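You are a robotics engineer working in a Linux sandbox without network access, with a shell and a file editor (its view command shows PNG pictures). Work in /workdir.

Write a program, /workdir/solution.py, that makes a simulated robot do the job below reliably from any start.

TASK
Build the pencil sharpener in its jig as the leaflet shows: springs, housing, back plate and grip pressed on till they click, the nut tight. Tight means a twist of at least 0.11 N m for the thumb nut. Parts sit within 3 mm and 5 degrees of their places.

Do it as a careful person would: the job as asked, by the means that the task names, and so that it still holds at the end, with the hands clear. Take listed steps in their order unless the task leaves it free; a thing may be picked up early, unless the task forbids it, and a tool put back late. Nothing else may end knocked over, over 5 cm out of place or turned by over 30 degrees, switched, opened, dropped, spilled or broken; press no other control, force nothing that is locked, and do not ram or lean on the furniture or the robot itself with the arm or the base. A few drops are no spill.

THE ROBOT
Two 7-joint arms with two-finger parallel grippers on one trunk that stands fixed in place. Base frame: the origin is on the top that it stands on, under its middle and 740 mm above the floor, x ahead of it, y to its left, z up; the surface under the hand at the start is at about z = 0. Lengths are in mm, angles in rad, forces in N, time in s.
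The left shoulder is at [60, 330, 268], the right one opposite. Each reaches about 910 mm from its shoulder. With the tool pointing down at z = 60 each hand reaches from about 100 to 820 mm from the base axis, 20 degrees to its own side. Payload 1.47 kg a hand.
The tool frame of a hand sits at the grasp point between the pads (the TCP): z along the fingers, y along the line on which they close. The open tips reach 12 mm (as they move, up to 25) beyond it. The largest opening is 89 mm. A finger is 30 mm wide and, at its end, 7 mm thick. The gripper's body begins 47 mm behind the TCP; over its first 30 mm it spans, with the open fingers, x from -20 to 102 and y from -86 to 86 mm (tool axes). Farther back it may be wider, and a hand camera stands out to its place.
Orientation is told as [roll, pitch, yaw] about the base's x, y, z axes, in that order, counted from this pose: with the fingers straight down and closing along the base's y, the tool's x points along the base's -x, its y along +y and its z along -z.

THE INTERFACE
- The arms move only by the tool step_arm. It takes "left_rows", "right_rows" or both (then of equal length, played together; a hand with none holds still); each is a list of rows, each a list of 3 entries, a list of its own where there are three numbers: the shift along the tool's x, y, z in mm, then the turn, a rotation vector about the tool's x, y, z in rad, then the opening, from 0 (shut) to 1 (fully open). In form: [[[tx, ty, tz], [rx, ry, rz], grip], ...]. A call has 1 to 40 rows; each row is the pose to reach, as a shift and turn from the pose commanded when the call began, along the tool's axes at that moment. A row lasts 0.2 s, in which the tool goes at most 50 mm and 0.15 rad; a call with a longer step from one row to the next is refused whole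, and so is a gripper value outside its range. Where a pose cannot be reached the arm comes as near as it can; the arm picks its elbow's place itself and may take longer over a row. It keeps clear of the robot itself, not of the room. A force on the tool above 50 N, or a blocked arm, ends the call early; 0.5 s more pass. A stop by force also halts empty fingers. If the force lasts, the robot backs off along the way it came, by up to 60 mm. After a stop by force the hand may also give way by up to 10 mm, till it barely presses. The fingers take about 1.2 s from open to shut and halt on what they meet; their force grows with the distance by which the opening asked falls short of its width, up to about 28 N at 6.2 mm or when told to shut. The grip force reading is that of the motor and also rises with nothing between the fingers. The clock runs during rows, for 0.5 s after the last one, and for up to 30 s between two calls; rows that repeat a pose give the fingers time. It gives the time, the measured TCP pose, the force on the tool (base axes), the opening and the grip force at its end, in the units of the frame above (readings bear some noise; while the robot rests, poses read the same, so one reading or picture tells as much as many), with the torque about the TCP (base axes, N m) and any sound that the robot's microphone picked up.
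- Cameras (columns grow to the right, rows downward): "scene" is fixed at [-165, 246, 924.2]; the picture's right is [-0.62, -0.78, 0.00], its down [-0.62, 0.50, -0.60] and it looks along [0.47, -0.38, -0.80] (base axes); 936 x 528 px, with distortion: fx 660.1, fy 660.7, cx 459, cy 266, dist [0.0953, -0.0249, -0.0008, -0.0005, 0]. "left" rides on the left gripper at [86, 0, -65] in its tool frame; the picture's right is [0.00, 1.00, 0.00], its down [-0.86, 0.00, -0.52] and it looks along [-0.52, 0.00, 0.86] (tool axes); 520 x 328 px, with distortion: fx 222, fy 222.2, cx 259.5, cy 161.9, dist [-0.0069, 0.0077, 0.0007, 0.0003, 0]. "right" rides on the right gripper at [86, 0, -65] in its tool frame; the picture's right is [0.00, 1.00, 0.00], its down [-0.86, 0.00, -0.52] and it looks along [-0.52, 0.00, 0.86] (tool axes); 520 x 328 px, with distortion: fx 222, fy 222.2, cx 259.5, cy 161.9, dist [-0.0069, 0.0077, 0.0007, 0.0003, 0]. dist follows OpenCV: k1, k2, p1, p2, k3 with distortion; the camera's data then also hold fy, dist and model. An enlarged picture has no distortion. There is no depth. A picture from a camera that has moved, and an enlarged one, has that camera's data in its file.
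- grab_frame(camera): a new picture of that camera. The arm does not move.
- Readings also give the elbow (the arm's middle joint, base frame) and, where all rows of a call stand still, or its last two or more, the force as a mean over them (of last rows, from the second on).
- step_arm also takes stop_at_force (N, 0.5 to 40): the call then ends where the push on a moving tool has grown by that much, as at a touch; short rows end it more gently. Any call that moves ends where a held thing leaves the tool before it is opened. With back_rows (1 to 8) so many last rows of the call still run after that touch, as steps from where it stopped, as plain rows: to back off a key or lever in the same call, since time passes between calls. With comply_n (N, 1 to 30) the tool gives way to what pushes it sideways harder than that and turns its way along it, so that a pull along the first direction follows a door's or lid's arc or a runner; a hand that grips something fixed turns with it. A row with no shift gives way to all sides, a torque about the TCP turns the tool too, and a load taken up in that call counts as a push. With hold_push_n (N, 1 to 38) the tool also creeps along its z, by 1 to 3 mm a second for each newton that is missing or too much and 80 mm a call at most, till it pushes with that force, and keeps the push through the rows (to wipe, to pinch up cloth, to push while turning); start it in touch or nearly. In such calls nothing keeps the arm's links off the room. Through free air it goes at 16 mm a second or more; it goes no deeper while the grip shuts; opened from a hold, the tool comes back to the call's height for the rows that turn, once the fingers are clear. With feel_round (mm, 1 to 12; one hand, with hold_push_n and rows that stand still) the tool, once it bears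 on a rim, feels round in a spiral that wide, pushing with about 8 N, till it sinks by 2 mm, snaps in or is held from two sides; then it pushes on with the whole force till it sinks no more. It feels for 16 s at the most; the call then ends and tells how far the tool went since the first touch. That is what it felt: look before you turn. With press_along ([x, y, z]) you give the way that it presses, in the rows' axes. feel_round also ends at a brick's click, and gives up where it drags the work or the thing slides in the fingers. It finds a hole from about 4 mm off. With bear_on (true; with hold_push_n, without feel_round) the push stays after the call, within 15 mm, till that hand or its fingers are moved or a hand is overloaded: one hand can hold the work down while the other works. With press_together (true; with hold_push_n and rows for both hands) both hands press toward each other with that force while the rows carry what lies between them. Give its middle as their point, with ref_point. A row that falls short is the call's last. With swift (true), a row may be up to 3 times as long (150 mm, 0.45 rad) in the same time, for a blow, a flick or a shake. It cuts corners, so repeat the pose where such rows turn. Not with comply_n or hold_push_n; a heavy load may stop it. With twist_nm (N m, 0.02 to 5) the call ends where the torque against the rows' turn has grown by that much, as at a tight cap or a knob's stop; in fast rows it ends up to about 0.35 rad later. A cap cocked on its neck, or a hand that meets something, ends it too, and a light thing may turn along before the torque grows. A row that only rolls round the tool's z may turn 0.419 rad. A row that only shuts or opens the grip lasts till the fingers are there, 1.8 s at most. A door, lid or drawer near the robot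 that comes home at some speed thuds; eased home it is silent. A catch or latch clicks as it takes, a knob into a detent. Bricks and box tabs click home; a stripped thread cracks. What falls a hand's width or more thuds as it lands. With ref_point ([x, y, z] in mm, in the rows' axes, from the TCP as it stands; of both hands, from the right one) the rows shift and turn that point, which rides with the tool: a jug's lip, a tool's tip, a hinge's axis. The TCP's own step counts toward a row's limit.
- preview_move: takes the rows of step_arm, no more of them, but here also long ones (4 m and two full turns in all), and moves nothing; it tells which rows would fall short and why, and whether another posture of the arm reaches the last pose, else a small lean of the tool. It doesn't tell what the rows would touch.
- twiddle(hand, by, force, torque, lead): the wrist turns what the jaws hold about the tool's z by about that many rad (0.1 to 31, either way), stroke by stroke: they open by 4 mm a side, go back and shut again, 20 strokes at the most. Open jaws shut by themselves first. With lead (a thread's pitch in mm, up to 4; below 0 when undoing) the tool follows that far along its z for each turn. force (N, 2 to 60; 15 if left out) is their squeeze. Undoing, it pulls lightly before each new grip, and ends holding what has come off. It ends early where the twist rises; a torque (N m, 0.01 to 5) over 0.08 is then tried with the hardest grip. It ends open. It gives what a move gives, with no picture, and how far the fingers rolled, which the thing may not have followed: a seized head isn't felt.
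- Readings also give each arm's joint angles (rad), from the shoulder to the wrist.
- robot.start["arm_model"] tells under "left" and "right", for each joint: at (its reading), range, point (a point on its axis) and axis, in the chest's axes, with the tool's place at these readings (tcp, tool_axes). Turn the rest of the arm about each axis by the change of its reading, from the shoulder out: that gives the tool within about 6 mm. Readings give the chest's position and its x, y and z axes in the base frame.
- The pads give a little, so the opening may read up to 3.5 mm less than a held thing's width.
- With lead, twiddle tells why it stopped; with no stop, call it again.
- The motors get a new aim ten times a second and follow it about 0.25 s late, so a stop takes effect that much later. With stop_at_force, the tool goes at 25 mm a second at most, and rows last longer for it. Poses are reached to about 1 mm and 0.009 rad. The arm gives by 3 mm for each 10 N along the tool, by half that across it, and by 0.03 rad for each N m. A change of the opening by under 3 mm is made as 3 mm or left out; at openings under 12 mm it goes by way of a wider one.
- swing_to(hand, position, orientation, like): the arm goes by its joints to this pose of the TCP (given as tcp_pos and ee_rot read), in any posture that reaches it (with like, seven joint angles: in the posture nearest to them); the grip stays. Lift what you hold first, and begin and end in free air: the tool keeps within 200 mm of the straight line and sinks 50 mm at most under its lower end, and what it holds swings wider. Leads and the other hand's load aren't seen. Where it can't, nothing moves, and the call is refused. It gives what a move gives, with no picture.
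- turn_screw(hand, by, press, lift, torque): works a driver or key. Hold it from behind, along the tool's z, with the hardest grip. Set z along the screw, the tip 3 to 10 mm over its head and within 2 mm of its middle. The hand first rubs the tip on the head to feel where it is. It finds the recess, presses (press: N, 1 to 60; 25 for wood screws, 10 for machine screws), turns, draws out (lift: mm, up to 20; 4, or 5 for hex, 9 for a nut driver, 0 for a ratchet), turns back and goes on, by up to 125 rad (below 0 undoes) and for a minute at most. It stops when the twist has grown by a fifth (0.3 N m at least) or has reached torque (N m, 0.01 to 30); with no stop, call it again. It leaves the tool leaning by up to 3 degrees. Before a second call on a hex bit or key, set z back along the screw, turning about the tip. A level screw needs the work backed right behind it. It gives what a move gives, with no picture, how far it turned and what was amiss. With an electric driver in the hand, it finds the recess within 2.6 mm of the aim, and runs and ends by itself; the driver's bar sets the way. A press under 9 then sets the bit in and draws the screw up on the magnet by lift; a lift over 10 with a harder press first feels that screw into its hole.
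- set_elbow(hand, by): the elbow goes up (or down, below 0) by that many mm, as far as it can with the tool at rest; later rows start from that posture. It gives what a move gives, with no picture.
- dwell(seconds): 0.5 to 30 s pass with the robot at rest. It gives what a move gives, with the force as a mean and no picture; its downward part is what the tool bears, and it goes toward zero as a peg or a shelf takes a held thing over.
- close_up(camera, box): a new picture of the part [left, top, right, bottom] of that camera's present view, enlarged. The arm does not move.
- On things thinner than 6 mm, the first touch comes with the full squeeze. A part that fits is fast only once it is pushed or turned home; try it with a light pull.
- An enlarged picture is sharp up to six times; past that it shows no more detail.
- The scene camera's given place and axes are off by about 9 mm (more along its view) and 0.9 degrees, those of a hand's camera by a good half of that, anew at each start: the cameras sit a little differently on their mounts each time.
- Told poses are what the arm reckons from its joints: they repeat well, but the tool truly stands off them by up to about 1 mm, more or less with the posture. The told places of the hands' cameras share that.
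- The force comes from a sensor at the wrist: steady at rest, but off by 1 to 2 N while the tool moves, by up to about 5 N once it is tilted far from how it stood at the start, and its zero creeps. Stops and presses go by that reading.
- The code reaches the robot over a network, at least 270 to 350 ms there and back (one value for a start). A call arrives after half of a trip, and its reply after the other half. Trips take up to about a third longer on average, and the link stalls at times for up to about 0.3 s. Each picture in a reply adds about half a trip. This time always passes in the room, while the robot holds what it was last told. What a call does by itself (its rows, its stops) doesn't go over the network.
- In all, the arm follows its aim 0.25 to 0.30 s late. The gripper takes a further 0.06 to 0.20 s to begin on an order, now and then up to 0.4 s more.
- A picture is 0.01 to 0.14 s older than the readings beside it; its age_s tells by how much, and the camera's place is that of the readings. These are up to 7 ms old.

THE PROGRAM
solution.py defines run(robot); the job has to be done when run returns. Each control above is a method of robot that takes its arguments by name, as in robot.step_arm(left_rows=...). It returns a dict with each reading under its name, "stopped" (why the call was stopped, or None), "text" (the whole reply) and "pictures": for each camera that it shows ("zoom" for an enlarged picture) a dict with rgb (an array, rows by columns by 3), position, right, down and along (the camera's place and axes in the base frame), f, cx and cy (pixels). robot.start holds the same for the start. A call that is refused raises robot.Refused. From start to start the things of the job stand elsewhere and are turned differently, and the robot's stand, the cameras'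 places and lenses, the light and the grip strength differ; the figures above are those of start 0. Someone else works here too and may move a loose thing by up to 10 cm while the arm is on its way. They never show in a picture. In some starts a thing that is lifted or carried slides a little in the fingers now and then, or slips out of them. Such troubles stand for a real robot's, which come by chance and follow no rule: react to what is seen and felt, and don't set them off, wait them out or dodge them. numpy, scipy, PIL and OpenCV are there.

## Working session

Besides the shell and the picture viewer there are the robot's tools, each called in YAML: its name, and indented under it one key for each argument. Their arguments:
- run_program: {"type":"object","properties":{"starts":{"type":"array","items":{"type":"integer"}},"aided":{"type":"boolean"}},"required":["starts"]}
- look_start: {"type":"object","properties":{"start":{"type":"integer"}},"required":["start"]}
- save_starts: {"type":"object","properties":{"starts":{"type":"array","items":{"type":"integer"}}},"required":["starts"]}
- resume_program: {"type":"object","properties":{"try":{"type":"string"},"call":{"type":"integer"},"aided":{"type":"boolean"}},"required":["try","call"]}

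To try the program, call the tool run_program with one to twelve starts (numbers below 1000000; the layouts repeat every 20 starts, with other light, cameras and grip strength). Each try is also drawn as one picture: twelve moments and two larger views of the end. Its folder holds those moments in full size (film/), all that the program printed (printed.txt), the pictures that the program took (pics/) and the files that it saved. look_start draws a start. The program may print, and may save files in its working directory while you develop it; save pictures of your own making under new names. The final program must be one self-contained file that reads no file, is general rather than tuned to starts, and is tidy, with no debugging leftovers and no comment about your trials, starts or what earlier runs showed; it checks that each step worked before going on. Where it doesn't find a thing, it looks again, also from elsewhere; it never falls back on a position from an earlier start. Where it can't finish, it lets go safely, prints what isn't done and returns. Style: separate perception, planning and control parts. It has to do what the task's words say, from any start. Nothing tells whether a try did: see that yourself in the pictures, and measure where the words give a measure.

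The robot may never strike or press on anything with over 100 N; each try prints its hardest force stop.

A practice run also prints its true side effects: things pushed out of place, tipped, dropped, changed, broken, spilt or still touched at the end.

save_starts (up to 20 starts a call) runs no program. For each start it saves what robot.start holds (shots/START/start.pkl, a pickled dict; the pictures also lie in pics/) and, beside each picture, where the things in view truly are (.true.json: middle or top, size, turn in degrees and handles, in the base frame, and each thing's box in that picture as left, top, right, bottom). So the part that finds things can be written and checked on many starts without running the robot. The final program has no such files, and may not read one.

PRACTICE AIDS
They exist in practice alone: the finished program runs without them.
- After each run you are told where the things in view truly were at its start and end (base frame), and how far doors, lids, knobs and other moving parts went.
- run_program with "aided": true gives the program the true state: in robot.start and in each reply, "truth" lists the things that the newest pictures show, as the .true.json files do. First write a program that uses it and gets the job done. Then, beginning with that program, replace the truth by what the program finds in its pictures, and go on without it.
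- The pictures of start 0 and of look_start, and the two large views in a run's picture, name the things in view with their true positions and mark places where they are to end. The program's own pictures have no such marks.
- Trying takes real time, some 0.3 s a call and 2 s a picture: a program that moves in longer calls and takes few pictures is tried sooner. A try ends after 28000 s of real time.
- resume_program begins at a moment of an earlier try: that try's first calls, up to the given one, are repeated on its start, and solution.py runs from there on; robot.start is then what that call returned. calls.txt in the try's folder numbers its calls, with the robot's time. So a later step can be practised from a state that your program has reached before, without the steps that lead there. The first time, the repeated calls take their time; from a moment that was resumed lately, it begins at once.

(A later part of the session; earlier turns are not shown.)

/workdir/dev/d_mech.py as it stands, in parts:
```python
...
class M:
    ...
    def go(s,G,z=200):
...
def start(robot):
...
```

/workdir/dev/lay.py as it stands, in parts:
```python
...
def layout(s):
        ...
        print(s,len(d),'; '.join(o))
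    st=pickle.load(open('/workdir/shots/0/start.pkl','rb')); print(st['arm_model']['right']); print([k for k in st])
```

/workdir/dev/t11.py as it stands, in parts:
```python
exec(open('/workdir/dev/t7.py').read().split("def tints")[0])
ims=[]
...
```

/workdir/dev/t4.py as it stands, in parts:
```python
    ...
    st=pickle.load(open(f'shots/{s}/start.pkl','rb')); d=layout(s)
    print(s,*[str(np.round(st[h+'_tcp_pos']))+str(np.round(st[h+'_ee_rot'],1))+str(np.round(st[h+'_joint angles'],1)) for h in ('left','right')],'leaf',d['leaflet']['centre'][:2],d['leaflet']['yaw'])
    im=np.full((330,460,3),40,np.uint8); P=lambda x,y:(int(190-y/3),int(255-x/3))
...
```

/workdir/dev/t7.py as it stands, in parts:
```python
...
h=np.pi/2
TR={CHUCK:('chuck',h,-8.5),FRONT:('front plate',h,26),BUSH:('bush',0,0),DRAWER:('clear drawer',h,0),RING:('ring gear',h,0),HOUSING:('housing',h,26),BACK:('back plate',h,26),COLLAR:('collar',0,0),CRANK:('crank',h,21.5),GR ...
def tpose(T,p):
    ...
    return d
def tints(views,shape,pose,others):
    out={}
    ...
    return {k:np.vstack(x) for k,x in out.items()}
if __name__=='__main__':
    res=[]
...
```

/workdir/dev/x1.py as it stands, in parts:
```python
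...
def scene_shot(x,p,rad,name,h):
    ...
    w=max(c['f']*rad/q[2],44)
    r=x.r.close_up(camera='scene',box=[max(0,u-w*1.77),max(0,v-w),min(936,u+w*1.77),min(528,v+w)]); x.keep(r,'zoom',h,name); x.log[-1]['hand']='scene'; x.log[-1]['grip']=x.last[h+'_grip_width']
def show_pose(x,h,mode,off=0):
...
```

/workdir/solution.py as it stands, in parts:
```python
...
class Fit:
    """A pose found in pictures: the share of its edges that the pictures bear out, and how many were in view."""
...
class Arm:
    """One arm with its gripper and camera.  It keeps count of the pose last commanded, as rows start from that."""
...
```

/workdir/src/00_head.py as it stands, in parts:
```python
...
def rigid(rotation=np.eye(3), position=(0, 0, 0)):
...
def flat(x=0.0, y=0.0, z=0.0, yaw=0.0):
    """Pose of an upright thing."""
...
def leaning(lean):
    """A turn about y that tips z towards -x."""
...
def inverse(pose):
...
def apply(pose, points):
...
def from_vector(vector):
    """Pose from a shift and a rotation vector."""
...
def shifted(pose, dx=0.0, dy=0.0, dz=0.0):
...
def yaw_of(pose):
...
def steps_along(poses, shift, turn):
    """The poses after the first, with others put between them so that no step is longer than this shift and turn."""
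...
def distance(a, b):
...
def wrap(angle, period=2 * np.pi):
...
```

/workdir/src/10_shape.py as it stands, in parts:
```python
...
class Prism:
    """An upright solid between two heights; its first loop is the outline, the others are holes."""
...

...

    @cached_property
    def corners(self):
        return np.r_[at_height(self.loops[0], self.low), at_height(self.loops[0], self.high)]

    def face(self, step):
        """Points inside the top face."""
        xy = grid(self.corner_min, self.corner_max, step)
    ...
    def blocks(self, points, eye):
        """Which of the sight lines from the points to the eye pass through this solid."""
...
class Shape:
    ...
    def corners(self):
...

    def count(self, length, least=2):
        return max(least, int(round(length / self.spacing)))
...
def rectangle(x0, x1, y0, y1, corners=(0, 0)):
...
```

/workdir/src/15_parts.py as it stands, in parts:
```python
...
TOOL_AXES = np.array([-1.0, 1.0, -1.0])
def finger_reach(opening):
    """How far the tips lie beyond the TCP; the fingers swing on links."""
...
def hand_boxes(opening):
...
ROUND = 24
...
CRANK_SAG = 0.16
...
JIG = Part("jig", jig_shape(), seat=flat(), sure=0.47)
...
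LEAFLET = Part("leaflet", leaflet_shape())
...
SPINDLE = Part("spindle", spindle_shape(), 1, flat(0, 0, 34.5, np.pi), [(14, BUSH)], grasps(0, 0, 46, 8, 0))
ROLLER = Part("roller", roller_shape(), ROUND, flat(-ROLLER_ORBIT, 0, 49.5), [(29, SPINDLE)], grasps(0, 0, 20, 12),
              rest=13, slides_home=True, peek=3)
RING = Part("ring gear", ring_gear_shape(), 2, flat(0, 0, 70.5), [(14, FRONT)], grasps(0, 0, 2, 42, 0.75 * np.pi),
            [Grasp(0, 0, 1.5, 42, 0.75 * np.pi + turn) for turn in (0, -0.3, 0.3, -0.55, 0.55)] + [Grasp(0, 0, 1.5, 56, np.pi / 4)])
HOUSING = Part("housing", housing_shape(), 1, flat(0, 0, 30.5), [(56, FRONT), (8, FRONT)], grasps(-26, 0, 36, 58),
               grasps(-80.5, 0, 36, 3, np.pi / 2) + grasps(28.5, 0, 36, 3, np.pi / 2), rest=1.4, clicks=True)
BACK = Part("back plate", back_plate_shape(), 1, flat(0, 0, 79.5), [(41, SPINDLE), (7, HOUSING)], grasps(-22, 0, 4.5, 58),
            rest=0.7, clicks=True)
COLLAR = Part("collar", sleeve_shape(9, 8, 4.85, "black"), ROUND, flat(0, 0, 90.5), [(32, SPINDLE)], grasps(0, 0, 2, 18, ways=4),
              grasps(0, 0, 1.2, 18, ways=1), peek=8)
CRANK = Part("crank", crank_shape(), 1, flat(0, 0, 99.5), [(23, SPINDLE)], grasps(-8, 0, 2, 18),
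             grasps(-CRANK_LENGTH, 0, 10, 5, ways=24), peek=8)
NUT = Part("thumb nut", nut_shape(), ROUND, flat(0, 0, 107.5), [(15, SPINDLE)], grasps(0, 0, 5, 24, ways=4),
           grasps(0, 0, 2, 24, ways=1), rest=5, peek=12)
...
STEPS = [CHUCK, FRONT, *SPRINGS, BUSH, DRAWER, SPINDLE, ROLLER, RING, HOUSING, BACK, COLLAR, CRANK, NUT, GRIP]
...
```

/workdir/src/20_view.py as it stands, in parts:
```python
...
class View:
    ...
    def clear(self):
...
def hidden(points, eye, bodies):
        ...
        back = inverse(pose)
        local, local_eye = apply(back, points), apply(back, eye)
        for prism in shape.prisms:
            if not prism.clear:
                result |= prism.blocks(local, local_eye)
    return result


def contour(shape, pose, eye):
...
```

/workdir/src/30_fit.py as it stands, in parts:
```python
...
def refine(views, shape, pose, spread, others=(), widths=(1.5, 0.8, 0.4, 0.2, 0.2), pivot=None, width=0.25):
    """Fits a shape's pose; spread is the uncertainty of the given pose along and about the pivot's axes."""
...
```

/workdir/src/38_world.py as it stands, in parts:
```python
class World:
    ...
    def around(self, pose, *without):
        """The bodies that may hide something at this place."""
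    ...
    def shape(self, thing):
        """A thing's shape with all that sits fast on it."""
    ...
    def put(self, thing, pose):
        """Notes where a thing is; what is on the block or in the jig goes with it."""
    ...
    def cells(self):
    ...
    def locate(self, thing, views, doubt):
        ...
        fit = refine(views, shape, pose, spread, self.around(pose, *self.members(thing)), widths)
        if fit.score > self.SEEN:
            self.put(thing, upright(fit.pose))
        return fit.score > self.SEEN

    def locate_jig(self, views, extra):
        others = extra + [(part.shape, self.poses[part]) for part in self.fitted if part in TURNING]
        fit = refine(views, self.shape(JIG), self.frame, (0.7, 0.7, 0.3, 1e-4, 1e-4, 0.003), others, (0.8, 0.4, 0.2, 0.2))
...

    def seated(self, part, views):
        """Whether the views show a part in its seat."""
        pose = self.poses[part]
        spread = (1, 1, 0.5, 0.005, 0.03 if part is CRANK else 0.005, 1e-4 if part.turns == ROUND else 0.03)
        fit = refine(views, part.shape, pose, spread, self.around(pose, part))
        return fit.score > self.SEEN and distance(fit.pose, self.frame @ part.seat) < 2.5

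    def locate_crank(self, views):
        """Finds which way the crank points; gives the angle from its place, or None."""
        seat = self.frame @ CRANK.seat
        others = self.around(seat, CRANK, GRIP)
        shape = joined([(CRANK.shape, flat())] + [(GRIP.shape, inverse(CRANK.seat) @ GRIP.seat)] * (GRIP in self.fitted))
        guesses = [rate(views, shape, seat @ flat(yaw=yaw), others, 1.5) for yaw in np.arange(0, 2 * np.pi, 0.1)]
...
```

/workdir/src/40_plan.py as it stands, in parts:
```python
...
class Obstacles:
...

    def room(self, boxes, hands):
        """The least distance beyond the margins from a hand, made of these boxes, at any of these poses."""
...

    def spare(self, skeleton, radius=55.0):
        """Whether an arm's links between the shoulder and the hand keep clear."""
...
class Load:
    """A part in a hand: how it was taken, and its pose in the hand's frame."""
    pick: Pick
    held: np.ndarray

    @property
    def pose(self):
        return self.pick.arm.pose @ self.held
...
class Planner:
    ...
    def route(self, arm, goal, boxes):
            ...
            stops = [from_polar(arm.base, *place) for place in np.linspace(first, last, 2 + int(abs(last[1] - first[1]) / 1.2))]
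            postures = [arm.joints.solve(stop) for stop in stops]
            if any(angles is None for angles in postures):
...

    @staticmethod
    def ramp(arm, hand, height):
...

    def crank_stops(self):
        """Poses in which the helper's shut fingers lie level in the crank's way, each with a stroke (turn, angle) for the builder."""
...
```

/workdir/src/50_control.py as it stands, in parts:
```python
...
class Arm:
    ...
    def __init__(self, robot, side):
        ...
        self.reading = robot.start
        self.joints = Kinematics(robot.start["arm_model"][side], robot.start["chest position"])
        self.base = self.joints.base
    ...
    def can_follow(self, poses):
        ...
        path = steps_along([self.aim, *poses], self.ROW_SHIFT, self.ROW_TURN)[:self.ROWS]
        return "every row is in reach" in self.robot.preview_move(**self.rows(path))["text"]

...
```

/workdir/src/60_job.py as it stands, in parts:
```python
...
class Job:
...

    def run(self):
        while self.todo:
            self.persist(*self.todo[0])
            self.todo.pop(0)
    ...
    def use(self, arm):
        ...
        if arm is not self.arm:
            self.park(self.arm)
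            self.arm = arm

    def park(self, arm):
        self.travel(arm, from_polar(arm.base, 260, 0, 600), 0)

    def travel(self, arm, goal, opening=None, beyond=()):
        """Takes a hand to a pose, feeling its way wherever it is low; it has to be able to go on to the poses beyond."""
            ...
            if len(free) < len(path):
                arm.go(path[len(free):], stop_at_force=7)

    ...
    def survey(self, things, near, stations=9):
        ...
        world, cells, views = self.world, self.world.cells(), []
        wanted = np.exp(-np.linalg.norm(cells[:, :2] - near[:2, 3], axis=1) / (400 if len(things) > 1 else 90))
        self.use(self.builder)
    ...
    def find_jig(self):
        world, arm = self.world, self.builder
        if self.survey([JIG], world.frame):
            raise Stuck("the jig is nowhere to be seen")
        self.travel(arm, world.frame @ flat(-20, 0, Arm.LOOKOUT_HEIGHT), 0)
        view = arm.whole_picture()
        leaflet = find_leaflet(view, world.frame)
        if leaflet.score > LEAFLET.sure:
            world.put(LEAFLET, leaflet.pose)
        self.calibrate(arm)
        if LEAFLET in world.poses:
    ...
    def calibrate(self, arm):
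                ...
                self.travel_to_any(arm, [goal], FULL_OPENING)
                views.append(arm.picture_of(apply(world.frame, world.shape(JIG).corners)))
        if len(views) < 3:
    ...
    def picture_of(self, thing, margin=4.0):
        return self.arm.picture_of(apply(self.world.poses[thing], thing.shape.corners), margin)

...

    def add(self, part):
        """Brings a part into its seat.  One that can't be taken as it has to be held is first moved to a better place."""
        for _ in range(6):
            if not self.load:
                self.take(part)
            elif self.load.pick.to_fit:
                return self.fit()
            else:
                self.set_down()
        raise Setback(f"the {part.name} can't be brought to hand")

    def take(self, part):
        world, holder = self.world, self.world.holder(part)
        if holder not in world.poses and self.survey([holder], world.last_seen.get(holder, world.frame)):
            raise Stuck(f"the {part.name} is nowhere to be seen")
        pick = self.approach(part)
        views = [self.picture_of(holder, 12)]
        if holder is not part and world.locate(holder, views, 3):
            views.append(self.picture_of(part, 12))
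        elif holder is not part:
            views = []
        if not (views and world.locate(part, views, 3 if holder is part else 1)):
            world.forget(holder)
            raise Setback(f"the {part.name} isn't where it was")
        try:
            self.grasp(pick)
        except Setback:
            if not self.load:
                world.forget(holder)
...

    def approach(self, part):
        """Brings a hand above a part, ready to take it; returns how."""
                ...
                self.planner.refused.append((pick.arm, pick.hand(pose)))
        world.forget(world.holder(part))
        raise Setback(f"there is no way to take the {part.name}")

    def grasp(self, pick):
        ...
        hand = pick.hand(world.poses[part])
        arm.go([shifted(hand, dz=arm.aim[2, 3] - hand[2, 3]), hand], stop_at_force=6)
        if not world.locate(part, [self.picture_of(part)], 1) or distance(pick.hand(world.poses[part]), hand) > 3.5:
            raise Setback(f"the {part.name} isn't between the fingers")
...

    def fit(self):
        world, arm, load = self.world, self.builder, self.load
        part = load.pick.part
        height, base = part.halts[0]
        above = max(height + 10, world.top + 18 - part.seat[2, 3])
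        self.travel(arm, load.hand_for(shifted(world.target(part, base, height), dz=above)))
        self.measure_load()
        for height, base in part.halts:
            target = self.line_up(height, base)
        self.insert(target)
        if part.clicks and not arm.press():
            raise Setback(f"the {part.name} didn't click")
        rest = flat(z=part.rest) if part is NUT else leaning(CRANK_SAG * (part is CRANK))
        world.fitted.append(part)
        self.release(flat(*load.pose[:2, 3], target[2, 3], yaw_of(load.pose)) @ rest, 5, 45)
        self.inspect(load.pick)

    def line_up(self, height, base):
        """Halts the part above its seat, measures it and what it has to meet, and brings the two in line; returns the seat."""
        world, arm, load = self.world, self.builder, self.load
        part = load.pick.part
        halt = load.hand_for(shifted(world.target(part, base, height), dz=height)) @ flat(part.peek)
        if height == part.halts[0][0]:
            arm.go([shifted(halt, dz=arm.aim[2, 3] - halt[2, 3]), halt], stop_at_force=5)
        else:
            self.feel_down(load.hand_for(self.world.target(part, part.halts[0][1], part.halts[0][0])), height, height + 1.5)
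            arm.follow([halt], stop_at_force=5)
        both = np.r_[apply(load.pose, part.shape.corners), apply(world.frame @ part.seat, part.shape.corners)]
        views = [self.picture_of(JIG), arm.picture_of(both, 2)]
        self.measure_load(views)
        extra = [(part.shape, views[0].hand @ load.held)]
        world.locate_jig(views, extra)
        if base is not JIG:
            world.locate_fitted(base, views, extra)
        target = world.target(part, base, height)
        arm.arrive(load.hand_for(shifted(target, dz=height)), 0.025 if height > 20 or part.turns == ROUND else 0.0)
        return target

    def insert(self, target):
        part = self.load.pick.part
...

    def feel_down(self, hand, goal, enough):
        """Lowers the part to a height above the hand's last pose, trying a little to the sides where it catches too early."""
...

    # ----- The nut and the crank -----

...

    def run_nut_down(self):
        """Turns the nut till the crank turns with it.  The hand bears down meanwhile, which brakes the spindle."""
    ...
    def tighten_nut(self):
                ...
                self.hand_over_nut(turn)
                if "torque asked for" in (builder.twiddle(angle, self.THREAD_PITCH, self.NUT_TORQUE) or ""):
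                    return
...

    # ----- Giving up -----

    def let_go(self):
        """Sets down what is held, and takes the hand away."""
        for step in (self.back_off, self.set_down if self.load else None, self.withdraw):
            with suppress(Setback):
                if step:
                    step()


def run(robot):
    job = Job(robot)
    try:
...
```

```bash
cd /workdir && python - <<'E'
p='src/60_job.py'; s=open(p).read()
def swap(a,b,new):
    global s
    i=s.index(a); j=s.index(b,i); s=s[:i]+new+s[j:]
swap('    def park(','    def travel(','')
s=s.replace('            self.park(self.arm)\n','            self.travel(self.arm, self.planner.parking(self.arm), 0)\n')
s=s.replace('(400 if len(things) > 1 else 90)','(400 if len(things) > 1 else 150)')
s=s.replace('''        world, arm = self.world, self.builder
        if self.survey([JIG]''','''        world, arm = self.world, self.builder
        world.forget(JIG)
        if self.survey([JIG]''')
s=s.replace("arm.picture_of(apply(world.frame, world.shape(JIG).corners))","self.picture_of(JIG)")
s=s.replace("apply(self.world.poses[thing], thing.shape.corners), margin)","apply(self.world.poses[thing], self.world.shape(thing).corners), margin)")
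swap('    def add(','    def approach(','''    def add(self, part):
        """Brings a part into its seat.  One that isn't held as it has to be is set down in a good place and taken again."""
        for _ in range(8):
            if part in self.world.fitted:
                return self.inspect(part)
            if not self.load:
                self.take(part)
            elif self.load.pick.to_fit and (self.load.tries < 2 or part is SPINDLE):
                self.fit()
            else:
                self.set_down()
        raise Setback(f"the {part.name} can't be brought to hand")

    def take(self, part):
        world, holder = self.world, self.world.holder(part)
        if holder not in world.poses and self.survey([holder], world.last_seen.get(holder, world.frame)):
            raise Stuck(f"the {part.name} is nowhere to be seen")
        try:
            pick = self.approach(part)
            for thing in dict.fromkeys([holder, part]):
                if not world.locate(thing, [self.picture_of(thing, 12)], 3 if thing is holder else 1):
                    raise Setback(f"the {thing.name} isn't where it was")
            self.grasp(pick)
        except Setback:
            world.forget(world.holder(part))
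            raise

''')
s=s.replace('''        world.forget(world.holder(part))
        raise Setback(f"there is no way''','''        self.planner.refused.clear()
        raise Setback(f"there is no way''')
s=s.replace('''        arm.go([shifted(hand, dz=arm.aim[2, 3] - hand[2, 3]), hand], stop_at_force=6)
''','''        if arm.follow([shifted(hand, dz=arm.aim[2, 3] - hand[2, 3]), hand], stop_at_force=6) and distance(arm.pose, hand) > 1.5:
            self.planner.refused.append((arm, hand))
            raise Setback(f"the fingers met something beside the {part.name}")
''')
swap('    def fit(','    def feel_down(','''    def fit(self):
        world, arm, load = self.world, self.builder, self.load
        part = load.pick.part
        load.tries += 1
        height, base = part.halts[0]
        target = world.target(part, base, height)
        self.travel(arm, load.hand_for(shifted(target, dz=max(height + 10, world.top + 18 - target[2, 3]))))
        self.measure_load()
        for number, (height, base) in enumerate(part.halts):
            if number:
                self.feel_down(target, height, height + 1.5)
            target = self.line_up(height, base)
        self.feel_down(target, part.rest if part.slides_home else part.rest - 2.5, part.rest + 1.4)
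        if part.clicks and not arm.press():
            raise Setback(f"the {part.name} didn't click")
        rest = flat(z=part.rest) if part is NUT else leaning(CRANK_SAG * (part is CRANK))
        world.fitted.append(part)
        self.release(flat(*load.pose[:2, 3], target[2, 3], yaw_of(load.pose)) @ rest, 5, 45)

    def line_up(self, height, base):
        """Halts the part above its seat, measures it and what it has to meet, and brings the two in line; returns the seat."""
        world, arm, load = self.world, self.builder, self.load
        part = load.pick.part
        halt = load.hand_for(shifted(world.target(part, base, height), dz=height)) @ flat(part.peek)
        arm.follow([shifted(halt, dz=arm.aim[2, 3] - halt[2, 3]), halt], stop_at_force=5)
        if distance(arm.pose, halt) > 3:
            raise Setback(f"the {part.name} met something above its seat")
        both = np.r_[apply(load.pose, part.shape.corners), apply(world.frame @ part.seat, part.shape.corners)]
        views = [self.picture_of(JIG), arm.picture_of(both, 2)]
        self.measure_load(views)
        extra = [(part.shape, views[0].hand @ load.held)]
        world.locate_jig(views, extra)
        if base is not JIG:
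            world.locate_fitted(base, views, extra)
        target = world.target(part, base, height)
        arm.arrive(load.hand_for(shifted(target, dz=height)), 0.025 if height > 20 or part.turns == ROUND else 0.0)
        return target

''')
swap('    def feel_down(','    # ----- The nut','''    def feel_down(self, target, goal, enough):
        """Lowers the part towards a height above its seat; where it catches before it is low enough, it is tried a little aside."""
        arm, load = self.builder, self.load
        part = load.pick.part
        probes = [shifted(target, dx, dy) for dx, dy in self.PROBES]
        if part is CRANK:
            probes[1:1] = [target @ flat(yaw=turn) for turn in (0.14, -0.14)]
        for number, probe in enumerate(probes):
            hand = load.hand_for(probe)
            if number:
                arm.go([shifted(arm.aim, dz=2.5)])
                arm.arrive(shifted(hand, dz=arm.pose[2, 3] - hand[2, 3]), 0.0)
            arm.follow([shifted(hand, dz=goal)], stop_at_force=3 if part is NUT else 5)
            if arm.pose[2, 3] - hand[2, 3] < enough:
                return
        raise Setback(f"the {part.name} catches on something")

    def inspect(self, part):
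        """Looks, from several sides if need be, whether a part that was let go sits in its seat."""
        world, arm = self.world, self.builder
        for turn in (None, -1.2, 1.2):
            if turn is not None:
                self.travel(arm, turned(arm.base, flat(*world.poses[part][:2, 3], world.top + 45), turn))
            views = [self.picture_of(part, 10)]
            if part in (ROLLER, RING, HOUSING, BACK, COLLAR):
                views.append(arm.picture_of(apply(world.poses[SPINDLE], [(0, 0, 50), (0, 0, 84)]), 12))
                world.locate_fitted(SPINDLE, views, [])
            if world.seated(part, views):
                return
        world.fitted.remove(part)
        world.forget(part)
        raise Setback(f"the {part.name} isn't in its seat")

''')
swap('    def run_nut_down(','    # ----- Giving up','''    def stroke(self, sweep):
        """Turns the nut clockwise.  The hand bears down on it meanwhile, which brakes the spindle."""
        self.hand_over_nut(2.6)
        return self.builder.roll(-sweep, hold_push_n=6, twist_nm=0.06)

    def run_nut_down(self):
        """Turns the nut till the crank turns with it."""
        for _ in range(7):
            self.stroke(5.2)
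        angle = self.crank_angle()
        for _ in range(8):
            sweep = float(np.clip(angle % (2 * np.pi), 1.5, 5.2))
            stopped, expected = self.stroke(sweep), angle - sweep
            angle = self.crank_angle()
            if stopped or abs(wrap(angle - expected)) < 0.4:
                self.world.poses[NUT] = self.world.frame @ NUT.seat
                return
        raise Setback("the nut doesn't come down on the crank")

    def set_crank(self, tolerance=0.02):
        """Turns the crank to its place by the nut."""
        for _ in range(5):
            angle = self.crank_angle()
            if abs(angle) < tolerance:
                return
            self.hand_over_nut(angle / 2)
            self.builder.roll(-angle)
        raise Setback("the crank doesn't stay in its place")

    def tighten_nut(self):
        """Twists the nut while the helper's fingers stand in the crank's way."""
        helper = self.helper
        self.set_crank(0.5)
        plan = self.planner.crank_stop()
        if plan is None:
            raise Stuck("the left hand can't get to the crank")
        (high, ready, stop), turn, angle = plan
        self.hand_over_nut(turn)
        helper.swing(high)
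        try:
            helper.go([ready, stop @ flat(z=30)])
            helper.go([stop], stop_at_force=6)
            for _ in range(12):
                self.hand_over_nut(turn)
                if "torque asked for" in (self.builder.twiddle(angle, self.THREAD_PITCH, self.NUT_TORQUE) or ""):
                    break
            else:
                raise Setback("the nut doesn't get tight")
        finally:
            helper.go([ready, high], stride=20)
            helper.swing(self.planner.parking(helper))
        self.crank_angle()
        if not self.world.seated(NUT, [self.picture_of(NUT, 10)]):
            raise Setback("the nut doesn't sit on the crank")

''')
swap('    def let_go(','\n\ndef run(','''    def let_go(self):
        """Sets down what is held, and takes the hand away."""
        with suppress(Setback):
            self.back_off()
        with suppress(Setback):
            if self.load:
                self.set_down()
        with suppress(Setback):
            self.withdraw()
''')
open(p,'w').write(s)

p='src/38_world.py'; s=open(p).read()
s=s.replace('''        if fit.score > self.SEEN:
            self.poses[part] = fit.pose

''','''        if fit.score > self.SEEN:
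            self.poses[part] = fit.pose
        if part is SPINDLE and ROLLER in self.fitted:
            self.poses[ROLLER] = self.target(ROLLER, SPINDLE, 28)

''')
swap('    def seated(','    def locate_crank(','''    def seated(self, part, views):
        """Whether the views show a part in its seat."""
        pose = self.poses[part]
        spread = (1, 1, 0.3, 0.015, 0.03 if part is CRANK else 0.015, 1e-4 if part.turns == ROUND else 0.05)
        fit = refine(views, part.shape, pose, spread, self.around(pose, part))
        if fit.score < self.SEEN or distance(fit.pose, pose) > 2.2:
            return False
        if part not in (CRANK, NUT):
            self.locate_fitted(part, views, [])
        return True

''')
open(p,'w').write(s)

p='src/40_plan.py'; s=open(p).read()
s=s.replace('''    held: np.ndarray

''','''    held: np.ndarray
    tries: int = 0

''').replace('''how it was taken, and its pose in the hand's frame."""''','''how it was taken, its pose in the hand's frame, and how often it was tried in its seat."""''')
swap('            postures = [arm.joints.solve(stop)','    @staticmethod','''            if obstacles.room(boxes, steps_along(rise, 30, 1) + steps_along(descent, 30, 1)) > 0 and self.can_swing(arm, stops, boxes, obstacles):
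                return rise, stops[1:], descent[::-1] + [goal]
        return None

    @staticmethod
    def can_swing(arm, stops, boxes, obstacles):
        """Whether the arm keeps clear as it goes by its joints from one of these poses to the next."""
        postures = [arm.joints.solve(stop) for stop in stops]
        if any(angles is None for angles in postures):
            return False
        passed = [angles for a, b in zip(postures, postures[1:]) for angles in np.linspace(a, b, 14)]
        return (obstacles.room(boxes, (arm.joints.chain(angles)[0] for angles in passed)) > 0
                and all(obstacles.spare(arm.joints.skeleton(angles)) for angles in passed[2::2]))

    @staticmethod
    def parking(arm):
        return from_polar(arm.base, 260, 0, 600)

''')
i=s.index('    def crank_stops(')
s=s[:i]+'''    def crank_stop(self):
        """The helper's way to where its shut fingers lie in the crank's path, and the turn and angle of a stroke clear of it."""
        frame, helper = self.world.frame, self.helper
        for azimuth in (1.48, 1.1, 1.85, 0.7):
            stop = frame @ flat(yaw=azimuth) @ flat(39, 0, 100) @ leaning(-1.2) @ flat(z=finger_reach(0), yaw=-np.pi / 2)
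            way = [shifted(stop @ flat(z=90), dz=120), stop @ flat(z=90), stop]
            obstacles = self.obstacles(helper, 5.0, [JIG, *self.world.fitted])
            if (all(self.posture(helper, pose) is not None for pose in way)
                    and self.can_swing(helper, [helper.aim, way[0]], hand_boxes(0), obstacles)):
                towards = wrap(yaw_of(frame) + azimuth - polar(self.builder.base, frame)[1])
                first, last = max((towards - 1.1, -2.8), (2.8, towards + 1.1), key=lambda span: span[0] - span[1])
                return way, first, min(2.2, first - last)
        return None


'''
swap('    def room(','    def spare(','''    def room(self, boxes, hands, enough=10.0):
        """The least distance beyond the margins from a hand, made of these boxes, at any of these poses."""
        boxes = np.array(boxes)
        low, high = boxes[:, [0, 2, 4]], np.c_[boxes[:, [1, 3]], np.full(len(boxes), 290)]
        least = enough
        for hand in hands:
            local = apply(inverse(hand), self.points)
            near = np.maximum(low.min(0) - local, local - high.max(0)).max(1) < self.margins + least
            if near.any():
                outside = np.maximum(low - local[near, None], local[near, None] - high).clip(0)
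                gaps = np.linalg.norm(outside, axis=2).min(1)
                least = min(least, float((gaps - self.margins[near] - (gaps == 0)).min()))
            if least < 0:
                break
        return least

''')
open(p,'w').write(s)
E
cat > dev/fake.py <<'E'
# offline kinematic test of the planner + job logic
exec(open('/workdir/dev/t7.py').read().split("def tints")[0])
import lay,traceback
TR[RING]=('ring gear',np.pi/4,0)
def truth_of(s):
    T=dict(lay.layout(s)); J=None
    for f in glob.glob(f'runs/03[01]_start{s}/a.pkl'):
        d=pickle.load(open(f,'rb')); T.update(d['truth']); J=d.get('jig',J)
    if J is None:
        J=pickle.load(open('dev/jigs.pkl','rb')).get(s) if os.path.exists('dev/jigs.pkl') else None
    P={p:tpose(T,p) for p in TR}; t=T['leaflet']; P[LEAFLET]=flat(*t['centre'][:2],.4,np.radians(t['yaw']+90)); P[JIG]=J
    return P
class Fake:
    class Refused(Exception): pass
    def __init__(s,k):
        s.start=pickle.load(open(f'shots/{k}/start.pkl','rb')); s.r=dict(s.start,stopped=None); s.n=0; s.t=0
        s.K={n:Kinematics(s.start['arm_model'][n],s.start['chest position']) for n in('left','right')}; s.width=None
    def pose(s,n): return rigid(Rotation.from_euler('xyz',s.r[n+'_ee_rot']).as_matrix(),s.r[n+'_tcp_pos'])
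    def set(s,n,p):
        s.r=dict(s.r,stopped=None,heard=None); s.r[n+'_tcp_pos']=p[:3,3]; s.r[n+'_ee_rot']=Rotation.from_matrix(p[:3,:3]).as_euler('xyz'); s.n+=1
    def step_arm(s,**a):
        n='left' if 'left_rows' in a else 'right'; rows=a[n+'_rows']; assert 1<=len(rows)<=40; r=rows[-1]
        d=np.linalg.norm(np.diff([[0,0,0]]+[q[0] for q in rows],axis=0),axis=1); assert d.max()<50
        s.t+=1+(max(d.sum()/25,.2*len(rows)) if 'stop_at_force' in a else .2*len(rows))
        s.set(n,s.pose(n)@from_vector(np.r_[r[0]*TOOL_AXES,r[1]*TOOL_AXES])); w=r[2]*88.8
        s.r[n+'_grip_width']=max(w,s.width or 0) if w==0 else w
        if w>0: s.width=None
        if len(rows)==2 and rows[0]==rows[1]: s.r['heard']='snap'
        return s.r
    def swing_to(s,hand,position,orientation,like):
        s.set(hand,rigid(Rotation.from_euler('xyz',orientation).as_matrix(),position)); s.t+=3
        if like is None: print('   no like',position)
        else: s.r[hand+'_joint angles']=like
        return s.r
    def preview_move(s,**a): return dict(text='every row is in reach')
    def twiddle(s,**a): return dict(s.r,stopped='torque asked for')
def test(k):
    P=truth_of(k)
    if P[JIG] is None: print(k,'no jig'); return
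    r=Fake(k); j=Job(r); W=j.world; log=[]; t0=time.time()
    class V:
        def __init__(s,a): s.hand=a.pose
    Arm.picture=lambda a,box: V(a)
    def survey(things,near,stations=9):
        j.use(j.builder); c=W.cells(); j.travel_to_any(j.builder,j.planner.viewpoints(c,np.exp(-np.linalg.norm(c[:,:2]-near[:2,3],axis=1)/150)),0)
        for t in things:
            if P.get(t) is not None: W.put(t,W.last_seen.get(t,P[t]))
            else: log.append('?'+t.name)
        return [t for t in things if t not in W.poses]
    j.survey=survey
    globals()['find_leaflet']=lambda v,f: Fit(P[LEAFLET],1.)
    globals()['calibrate']=lambda v,sh,p,o,m: (log.append('cal%d'%len(v)),(Fit(p,1.),m))[1]
    W.locate=lambda *a: True; W.locate_jig=W.locate_fitted=lambda *a: None; W.seated=lambda *a: True
    W.locate_held=lambda p,g,h,v: Fit(h,1.); A=iter([1.,-.5]+[0.]*99); W.locate_crank=lambda v: next(A)
    g0=j.grasp
    def grasp(pk):
        r.width=pk.grasp.width; g=pk.grasp; po=polar(pk.arm.base,pk.hand(W.poses[pk.part]))
        if not pk.to_fit or pk.cost>.79: log.append(f"{pk.part.name}:{'fit' if pk.to_fit else 'FETCH'} {pk.arm.side[0]} r{po[0]:.0f} t{po[3]:.1f} l{g.lean} w{g.width} c{pk.cost:.1f}")
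        g0(pk)
    j.grasp=grasp
    for name,step in j.todo:
        try: j.persist(name,step)
        except Stuck as e:
            log.append('STUCK '+str(e)); p=[p for p in STEPS if name=='fit the '+p.name]
            if p: W.lift(p[0]); W.fitted.append(p[0]); W.put(p[0],W.frame@p[0].seat); j.load=None; j.arm.load_width=None
    print(k,'calls',r.n,'t',round(r.t),'cpu',round(time.time()-t0),'|',' | '.join(log),flush=True)
if __name__=='__main__':
    for k in sys.argv[1:]: test(int(k))
E
export OMP_NUM_THREADS=1 OPENBLAS_NUM_THREADS=1; python -m cProfile -o /tmp/prof dev/fake.py 0 2>&1 | tail -30; python -c "
import pstats; pstats.Stats('/tmp/prof').sort_stats('cumtime').print_stats(22)" | tail -28 | cut -c1-150
```

```text
Setback in 'fit the back plate': the fingers didn't get hold of the back plate.
Setback in 'fit the collar': the fingers didn't get hold of the collar.
Setback in 'fit the collar': the fingers didn't get hold of the collar.
Setback in 'fit the collar': the fingers didn't get hold of the collar.
Setback in 'fit the collar': the fingers didn't get hold of the collar.
Setback in 'fit the collar': the fingers didn't get hold of the collar.
Setback in 'fit the collar': the fingers didn't get hold of the collar.
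Setback in 'fit the collar': the fingers didn't get hold of the collar.
Setback in 'fit the crank': the fingers didn't get hold of the crank.
Setback in 'fit the crank': the fingers didn't get hold of the crank.
Setback in 'fit the crank': the fingers didn't get hold of the crank.
Setback in 'fit the crank': the fingers didn't get hold of the crank.
Setback in 'fit the crank': the fingers didn't get hold of the crank.
Setback in 'fit the crank': the fingers didn't get hold of the crank.
Setback in 'fit the crank': the fingers didn't get hold of the crank.
Setback in 'fit the thumb nut': the fingers didn't get hold of the thumb nut.
Setback in 'fit the thumb nut': the fingers didn't get hold of the thumb nut.
Setback in 'fit the thumb nut': the fingers didn't get hold of the thumb nut.
Setback in 'fit the thumb nut': the fingers didn't get hold of the thumb nut.
Setback in 'fit the thumb nut': the fingers didn't get hold of the thumb nut.
Setback in 'fit the thumb nut': the fingers didn't get hold of the thumb nut.
Setback in 'fit the thumb nut': the fingers didn't get hold of the thumb nut.
Setback in 'fit the grip': the fingers didn't get hold of the grip.
Setback in 'fit the grip': the fingers didn't get hold of the grip.
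Setback in 'fit the grip': the fingers didn't get hold of the grip.
Setback in 'fit the grip': the fingers didn't get hold of the grip.
Setback in 'fit the grip': the fingers didn't get hold of the grip.
Setback in 'fit the grip': the fingers didn't get hold of the grip.
Setback in 'fit the grip': the fingers didn't get hold of the grip.
0 calls 1163 t 2303 cpu 147 | cal6 | STUCK can't fit the chuck | STUCK can't fit the front plate | STUCK can't fit the spring 1 | STUCK can't fit the spring 2 | STUCK can't fit the bush | STUCK can't fit the drawer | STUCK can't fit the spindle | STUCK can't fit the roller | ring gear:FETCH r r196 t0.2 l0.15 w56 c0.5 | ring gear:FETCH r r196 t0.2 l0.15 w56 c0.5 | ring gear:FETCH r r196 t0.2 l0.15 w56 c0.5 | ring gear:FETCH r r196 t0.2 l0.15 w56 c0.5 | ring gear:FETCH r r196 t0.2 l0.15 w56 c0.5 | ring gear:FETCH r r196 t0.2 l0.15 w56 c0.5 | ring gear:FETCH r r196 t0.2 l0.15 w56 c0.5 | STUCK can't fit the ring gear | STUCK can't fit the housing | STUCK can't fit the back plate | collar:FETCH r r173 t0.5 l0.15 w18 c0.6 | collar:FETCH r r173 t0.5 l0.15 w18 c0.6 | collar:FETCH r r173 t0.5 l0.15 w18 c0.6 | collar:FETCH r r173 t0.5 l0.15 w18 c0.6 | collar:FETCH r r173 t0.5 l0.15 w18 c0.6 | collar:FETCH r r173 t0.5 l0.15 w18 c0.6 | collar:FETCH r r173 t0.5 l0.15 w18 c0.6 | STUCK can't fit the collar | crank:FETCH r r191 t0.1 l0.15 w5 c1.2 | crank:FETCH r r191 t0.1 l0.15 w5 c1.2 | crank:FETCH r r191 t0.1 l0.15 w5 c1.2 | crank:FETCH r r191 t0.1 l0.15 w5 c1.2 | crank:FETCH r r191 t0.1 l0.15 w5 c1.2 | crank:FETCH r r191 t0.1 l0.15 w5 c1.2 | crank:FETCH r r191 t0.1 l0.15 w5 c1.2 | STUCK can't fit the crank | thumb nut:FETCH r r163 t0.0 l0.3 w24 c0.9 | thumb nut:FETCH r r163 t0.0 l0.3 w24 c0.9 | thumb nut:FETCH r r163 t0.0 l0.3 w24 c0.9 | thumb nut:FETCH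 r r163 t0.0 l0.3 w24 c0.9 | thumb nut:FETCH r r163 t0.0 l0.3 w24 c0.9 | thumb nut:FETCH r r163 t0.0 l0.3 w24 c0.9 | thumb nut:FETCH r r163 t0.0 l0.3 w24 c0.9 | STUCK can't fit the thumb nut | STUCK can't fit the grip
   Ordered by: cumulative time
   List reduced from 2390 to 22 due to restriction <22>

   ncalls  tottime  percall  cumtime  percall filename:lineno(function)
    398/1    0.047    0.000  148.169  148.169 {built-in method builtins.exec}
        1    0.000    0.000  148.169  148.169 dev/fake.py:1(<module>)
        1    0.001    0.001  147.166  147.166 dev/fake.py:37(test)
       22    0.002    0.000  147.130    6.688 <string>:32(persist)
      105    0.000    0.000  144.584    1.377 <string>:152(add)
      105    0.007    0.000  144.583    1.377 <string>:165(take)
       95    0.026    0.000  134.932    1.420 dev/fake.py:44(survey)
       95    2.040    0.021  131.331    1.382 <string>:262(viewpoints)
    18050    2.105    0.000  124.244    0.007 <string>:90(hidden)
  1133730   53.706    0.000  119.949    0.000 <string>:40(blocks)
  2757780   17.618    0.000   17.618    0.000 {method 'reduce' of 'numpy.ufunc' objects}
  2308525    1.376    0.000   15.844    0.000 {method 'all' of 'numpy.ndarray' objects}
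      105    0.004    0.000   11.332    0.108 <string>:179(approach)
  1133730   11.305    0.000   11.305    0.000 {method 'sort' of 'numpy.ndarray' objects}
      211    0.013    0.000    7.474    0.035 <string>:50(travel)
      105    0.005    0.000    7.253    0.069 <string>:236(pick)
      133    0.035    0.000    7.249    0.055 <string>:221(best_pick)
      211    0.013    0.000    5.912    0.028 <string>:171(route)
```

```bash
cd /workdir && python - <<'E'
p='src/20_view.py'; s=open(p).read()
old=s[s.index("        local, local_eye = apply(back"):s.index("    return result")]
s=s.replace(old,'''        local, local_eye = apply(back, points), apply(back, eye)
        behind = np.flatnonzero(~result & shape.bounds.blocks(local, local_eye))
        for prism in shape.prisms:
            if len(behind) and not prism.clear:
                hit = prism.blocks(local[behind], local_eye)
                result[behind[hit]], behind = True, behind[~hit]
''')
open(p,'w').write(s)
p='src/10_shape.py'; s=open(p).read()
s=s.replace('''    def count(self, length''','''    @cached_property
    def bounds(self):
        (x0, y0, low), (x1, y1, high) = self.corners.min(0), self.corners.max(0)
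        return Prism([rectangle(x0, x1, y0, y1)], low, high)

    def count(self, length''')
open(p,'w').write(s)
E
sed -i 's/        if w>0: s.width=None/        if w>0 and s.held: s.width=None\n        s.held=w==0/; s/s.width=None$/s.width=None; s.held=False/' dev/fake.py
export OMP_NUM_THREADS=1 OPENBLAS_NUM_THREADS=1; (python dev/fake.py 0 1 2 3 5 6 7 >/tmp/f1 2>&1 & python dev/fake.py 9 12 13 15 17 18 19 >/tmp/f2 2>&1; wait); cat /tmp/f1 /tmp/f2 | uniq -c | cut -c1-700
```

```text
      1 0 calls 387 t 790 cpu 2 | cal6 | ring gear:FETCH r r196 t0.2 l0.15 w56 c0.5 | collar:FETCH r r173 t0.5 l0.15 w18 c0.6 | crank:FETCH r r191 t0.1 l0.15 w5 c1.2 | thumb nut:FETCH r r163 t0.0 l0.3 w24 c0.9
      1 1 calls 422 t 860 cpu 5 | cal6 | chuck:FETCH r r308 t0.2 l0.0 w5 c0.7 | front plate:FETCH r r569 t-0.2 l0.0 w8 c0.8 | ring gear:FETCH r r126 t0.5 l0.45 w42 c1.5 | collar:FETCH r r158 t-0.0 l0.3 w18 c0.9 | crank:FETCH r r225 t1.4 l0.15 w18 c0.8 | thumb nut:FETCH r r144 t-0.1 l0.3 w24 c0.9 | grip:FETCH r r227 t-0.1 l0.15 w17 c0.5
      1 2 calls 408 t 829 cpu 4 | cal6 | chuck:FETCH r r232 t0.1 l0.0 w5 c0.7 | bush:FETCH r r130 t0.3 l0.45 w16 c1.4 | drawer:fit r r283 t-1.0 l0.0 w46 c1.2 | ring gear:FETCH r r171 t-0.1 l0.15 w42 c0.5 | collar:FETCH r r170 t0.0 l0.15 w18 c0.5 | crank:FETCH r r108 t-0.3 l0.45 w18 c1.4
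      7 Setback in 'fit the housing': the left arm can't get to any of the places.
      7 Setback in 'fit the crank': the left arm can't get to any of the places.
      7 Setback in 'fit the thumb nut': the right arm has no clear way.
      7 Setback in 'run the nut down': the right arm has no clear way.
      7 Setback in 'tighten the nut': the right arm has no clear way.
      7 Setback in 'turn the crank to its place': the right arm has no clear way.
      7 Setback in 'fit the grip': the right arm has no clear way.
      7 Setback in 'turn the crank to its place': the right arm has no clear way.
      7 Setback in 'take the hands away': the right arm has no clear way.
      1 3 calls 442 t 889 cpu 46 | cal6 | front plate:FETCH r r737 t2.0 l0.15 w8 c1.6 | bush:FETCH r r599 t-1.8 l0.15 w16 c0.9 | ring gear:FETCH r r493 t-1.7 l0.0 w56 c0.4 | cal6 | housing:FETCH l r467 t-1.2 l0.0 w58 c3.3 | housing:FETCH l r214 t1.2 l0.0 w58 c3.3 | STUCK can't fit the housing | back plate:FETCH r r638 t0.4 l0.0 w58 c0.1 | crank:FETCH l r280 t-2.5 l0.6 w5 c6.5 | crank:FETCH l r234 t0.3 l0.0 w18 c3.1 | STUCK can't fit the crank | STUCK can't fit the thumb nut | STUCK can't run the nut down | STUCK can't tighten the nut | STUCK can't turn the crank to its place | grip:FETCH r r189 t-1.1 l0.15 w17 c0.7 | STUCK can't fit the grip | STUCK can't turn the crank to its place | STUCK 
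      1 5 calls 389 t 795 cpu 2 | cal6 | chuck:fit r r324 t-1.0 l0.0 w46 c0.9 | drawer:fit r r414 t-1.9 l0.0 w46 c2.1 | ring gear:FETCH r r124 t0.6 l0.45 w42 c1.5 | collar:FETCH r r166 t-0.1 l0.3 w18 c0.9 | crank:FETCH r r162 t-0.6 l0.3 w18 c1.1 | thumb nut:FETCH r r92 t-0.1 l0.45 w24 c1.4
      1 6 calls 449 t 914 cpu 3 | cal6 | chuck:FETCH r r285 t-2.1 l0.0 w5 c1.2 | front plate:FETCH r r478 t-0.2 l0.0 w8 c0.7 | bush:FETCH r r112 t0.8 l0.45 w16 c1.5 | drawer:FETCH r r352 t-1.7 l0.45 w46 c1.8 | ring gear:FETCH r r142 t-0.0 l0.3 w42 c0.9 | collar:FETCH r r150 t-0.0 l0.3 w18 c0.9 | crank:FETCH r r117 t0.0 l0.45 w5 c2.1
      7 Setback in 'fit the front plate': the right arm can't get to any of the places.
      1 7 calls 392 t 799 cpu 7 | cal6 | chuck:FETCH r r373 t0.0 l0.0 w5 c0.7 | front plate:FETCH r r551 t-0.1 l0.0 w8 c0.7 | STUCK can't fit the front plate | ring gear:FETCH r r106 t0.1 l0.45 w42 c1.4 | crank:FETCH r r212 t0.7 l0.15 w18 c0.6 | thumb nut:FETCH r r77 t-0.1 l0.6 w24 c3.5 | grip:FETCH r r97 t0.0 l0.45 w17 c1.4
      7 Setback in 'fit the front plate': the right arm can't get to any of the places.
      1 9 calls 402 t 818 cpu 26 | cal6 | chuck:FETCH r r315 t-1.2 l0.0 w5 c1.0 | front plate:FETCH r r477 t0.2 l0.0 w8 c0.7 | STUCK can't fit the front plate | bush:FETCH r r89 t-0.7 l0.6 w16 c3.2 | ring gear:FETCH r r130 t-0.1 l0.3 w42 c0.9 | collar:FETCH r r134 t-0.1 l0.3 w18 c0.9
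      1 12 calls 441 t 897 cpu 6 | cal6 | chuck:FETCH r r221 t-0.6 l0.15 w5 c1.3 | bush:FETCH r r132 t0.0 l0.3 w16 c0.9 | ring gear:FETCH r r113 t0.0 l0.45 w42 c1.4 | collar:FETCH r r90 t-0.3 l0.6 w18 c2.4 | thumb nut:FETCH r r102 t0.1 l0.45 w24 c1.4 | grip:FETCH r r194 t0.0 l0.15 w17 c0.5
      1 13 calls 380 t 768 cpu 3 | cal6 | chuck:fit r r206 t2.3 l0.0 w46 c1.4 | front plate:fit r r568 t-1.0 l0.0 w58 c0.8 | ring gear:FETCH r r188 t-0.0 l0.15 w42 c0.5 | collar:FETCH r r137 t0.1 l0.3 w18 c0.9 | crank:FETCH r r141 t0.1 l0.3 w5 c1.6
      1 15 calls 396 t 811 cpu 4 | cal6 | chuck:FETCH r r188 t-1.1 l0.15 w46 c0.7 | bush:FETCH r r128 t0.0 l0.3 w16 c0.9 | ring gear:FETCH r r171 t-0.0 l0.15 w42 c0.5 | collar:FETCH r r122 t0.7 l0.45 w18 c1.5 | thumb nut:FETCH r r193 t0.1 l0.15 w24 c0.5
      1 17 calls 402 t 825 cpu 4 | cal6 | bush:FETCH r r171 t0.2 l0.15 w16 c0.5 | ring gear:FETCH r r147 t-0.1 l0.3 w42 c0.9 | collar:FETCH r r168 t0.1 l0.15 w18 c0.5 | crank:FETCH r r118 t0.1 l0.45 w5 c2.1 | grip:FETCH r r166 t-0.1 l0.15 w17 c0.5
      1 18 calls 453 t 925 cpu 3 | cal6 | chuck:FETCH r r272 t-0.2 l0.0 w5 c1.0 | front plate:fit r r449 t-1.2 l0.0 w58 c1.7 | bush:FETCH r r109 t0.1 l0.45 w16 c1.4 | drawer:FETCH r r329 t-1.2 l0.45 w46 c1.6 | roller:FETCH r r213 t0.7 l0.15 w12 c0.6 | ring gear:FETCH r r119 t0.4 l0.45 w56 c1.5 | collar:FETCH r r90 t-0.1 l0.45 w18 c2.0 | crank:FETCH r r183 t-0.4 l0.15 w18 c0.5
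      1 19 calls 398 t 811 cpu 2 | cal6 | chuck:FETCH r r378 t-0.1 l0.0 w5 c0.7 | spindle:fit r r361 t-2.0 l0.0 w8 c1.3 | collar:FETCH r r119 t0.5 l0.45 w18 c1.5 | crank:FETCH r r107 t-0.0 l0.45 w5 c2.1 | thumb nut:FETCH r r112 t-0.4 l0.45 w24 c1.4 | grip:FETCH r r212 t0.0 l0.15 w17 c0.5
```

```bash
cd /workdir && cat > dev/t12.py <<'E'
exec(open('/workdir/dev/fake.py').read().split("if __name__=='__main__':\n    for k")[0])
r=Fake(0); j=Job(r); R=j.builder; K=R.joints; print(K.limits.T)
K.limits=K.limits*3
for lean in (0,.3):
  for z in (25,100,160):
    for rad in (100,130,170,200,230,260): print(lean,z,rad,K.solve(from_polar(R.base,rad,0,z,0,lean)))
E
python dev/t12.py; grep -h "fetch" runs/02[39]*/printed.txt | cut -c1-200; grep -n "at grasp" -B2 runs/02[01]*/printed.txt | grep -i "look" | cut -c1-100 | head -0; grep -l "reach" runs/0[01]*/printed.txt
```

```text
[[-3.054 -2.025 -3.054 -0.052 -3.054 -1.658 -3.054]
 [ 3.054  2.059  3.054  3.159  3.054  3.107  3.054]]
0 25 100 None
0 25 130 [ 0.    -1.633  0.     3.513 -0.     1.262  0.   ]
0 25 170 [ 0.    -0.699  0.     3.302 -0.     0.538  0.   ]
0 25 200 [ 0.    -0.473  0.     3.194 -0.     0.421  0.   ]
0 25 230 [ 0.    -0.322  0.     3.091  0.     0.373  0.   ]
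0 25 260 [ 0.    -0.206  0.     2.99   0.     0.358  0.   ]
0 100 100 [ 0.    -2.061  0.     3.348 -0.     1.855  0.001]
0 100 130 [ 0.    -1.616  0.     3.296 -0.     1.461  0.   ]
0 100 170 [ 0.    -1.149  0.     3.199 -0.     1.092  0.   ]
0 100 200 [ 0.    -0.895  0.     3.115 -0.     0.921  0.   ]
0 100 230 [ 0.    -0.697  0.     3.027 -0.     0.812  0.   ]
0 100 260 [ 0.    -0.538  0.     2.936  0.     0.743  0.   ]
0 160 100 [ 0.001 -1.756  0.     3.136 -0.     1.762  0.001]
0 160 130 [ 0.    -1.52   0.     3.108 -0.     1.554  0.   ]
0 160 170 [ 0.    -1.22   0.     3.045 -0.     1.316  0.   ]
0 160 200 [ 0.    -1.02   0.     2.983 -0.     1.179  0.   ]
0 160 230 [ 0.    -0.844  0.     2.912 -0.     1.074  0.   ]
0 160 260 [ 0.    -0.69   0.     2.834  0.     0.998  0.   ]
0.3 25 100 [ 0.    -0.745  0.     3.274  0.     0.912  0.   ]
0.3 25 130 [ 0.    -0.521  0.     3.169  0.     0.793  0.   ]
0.3 25 170 [ 0.    -0.321  0.     3.034  0.     0.729  0.   ]
0.3 25 200 [ 0.    -0.206  0.     2.933  0.     0.715  0.   ]
0.3 25 230 [ 0.    -0.108  0.     2.832  0.     0.717  0.   ]
0.3 25 260 [ 0.    -0.02   0.     2.73   0.     0.731  0.   ]
0.3 100 100 [ 0.    -1.118  0.     3.156  0.     1.403  0.   ]
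0.3 100 130 [ 0.    -0.885  0.     3.076  0.     1.251  0.   ]
0.3 100 170 [ 0.    -0.644  0.     2.961  0.     1.125  0.   ]
0.3 100 200 [ 0.    -0.497  0.     2.87   0.     1.069  0.   ]
0.3 100 230 [ 0.    -0.37   0.     2.776  0.     1.036  0.   ]
0.3 100 260 [ 0.    -0.258  0.     2.679  0.     1.02   0.   ]
0.3 160 100 [ 0.    -1.18   0.     3.002  0.     1.62   0.   ]
0.3 160 130 [ 0.    -0.993  0.     2.94   0.     1.495  0.   ]
0.3 160 170 [ 0.    -0.776  0.     2.845  0.     1.372  0.   ]
0.3 160 200 [ 0.    -0.632  0.     2.766  0.     1.308  0.   ]
0.3 160 230 [ 0.    -0.503  0.     2.681  0.     1.263  0.   ]
0.3 160 260 [ 0.    -0.385  0.     2.591  0.     1.235  0.   ]
fetch [0.61 0.21 -0.20 | -0.007 -0.001 -0.003] [-1.161 -0.51  -0.003  3.147  0.003  0.705 -0.007] time_s: 582.0
== saved fetched call 383 t 592.6
fetch [0.44 0.07 -0.16 | 0.000 0.001 0.000] [-1.141 -0.51  -0.024  3.145 -0.019  0.705  0.012] time_s: 578.6
runs/002_start0/printed.txt
runs/013_start8/printed.txt
```

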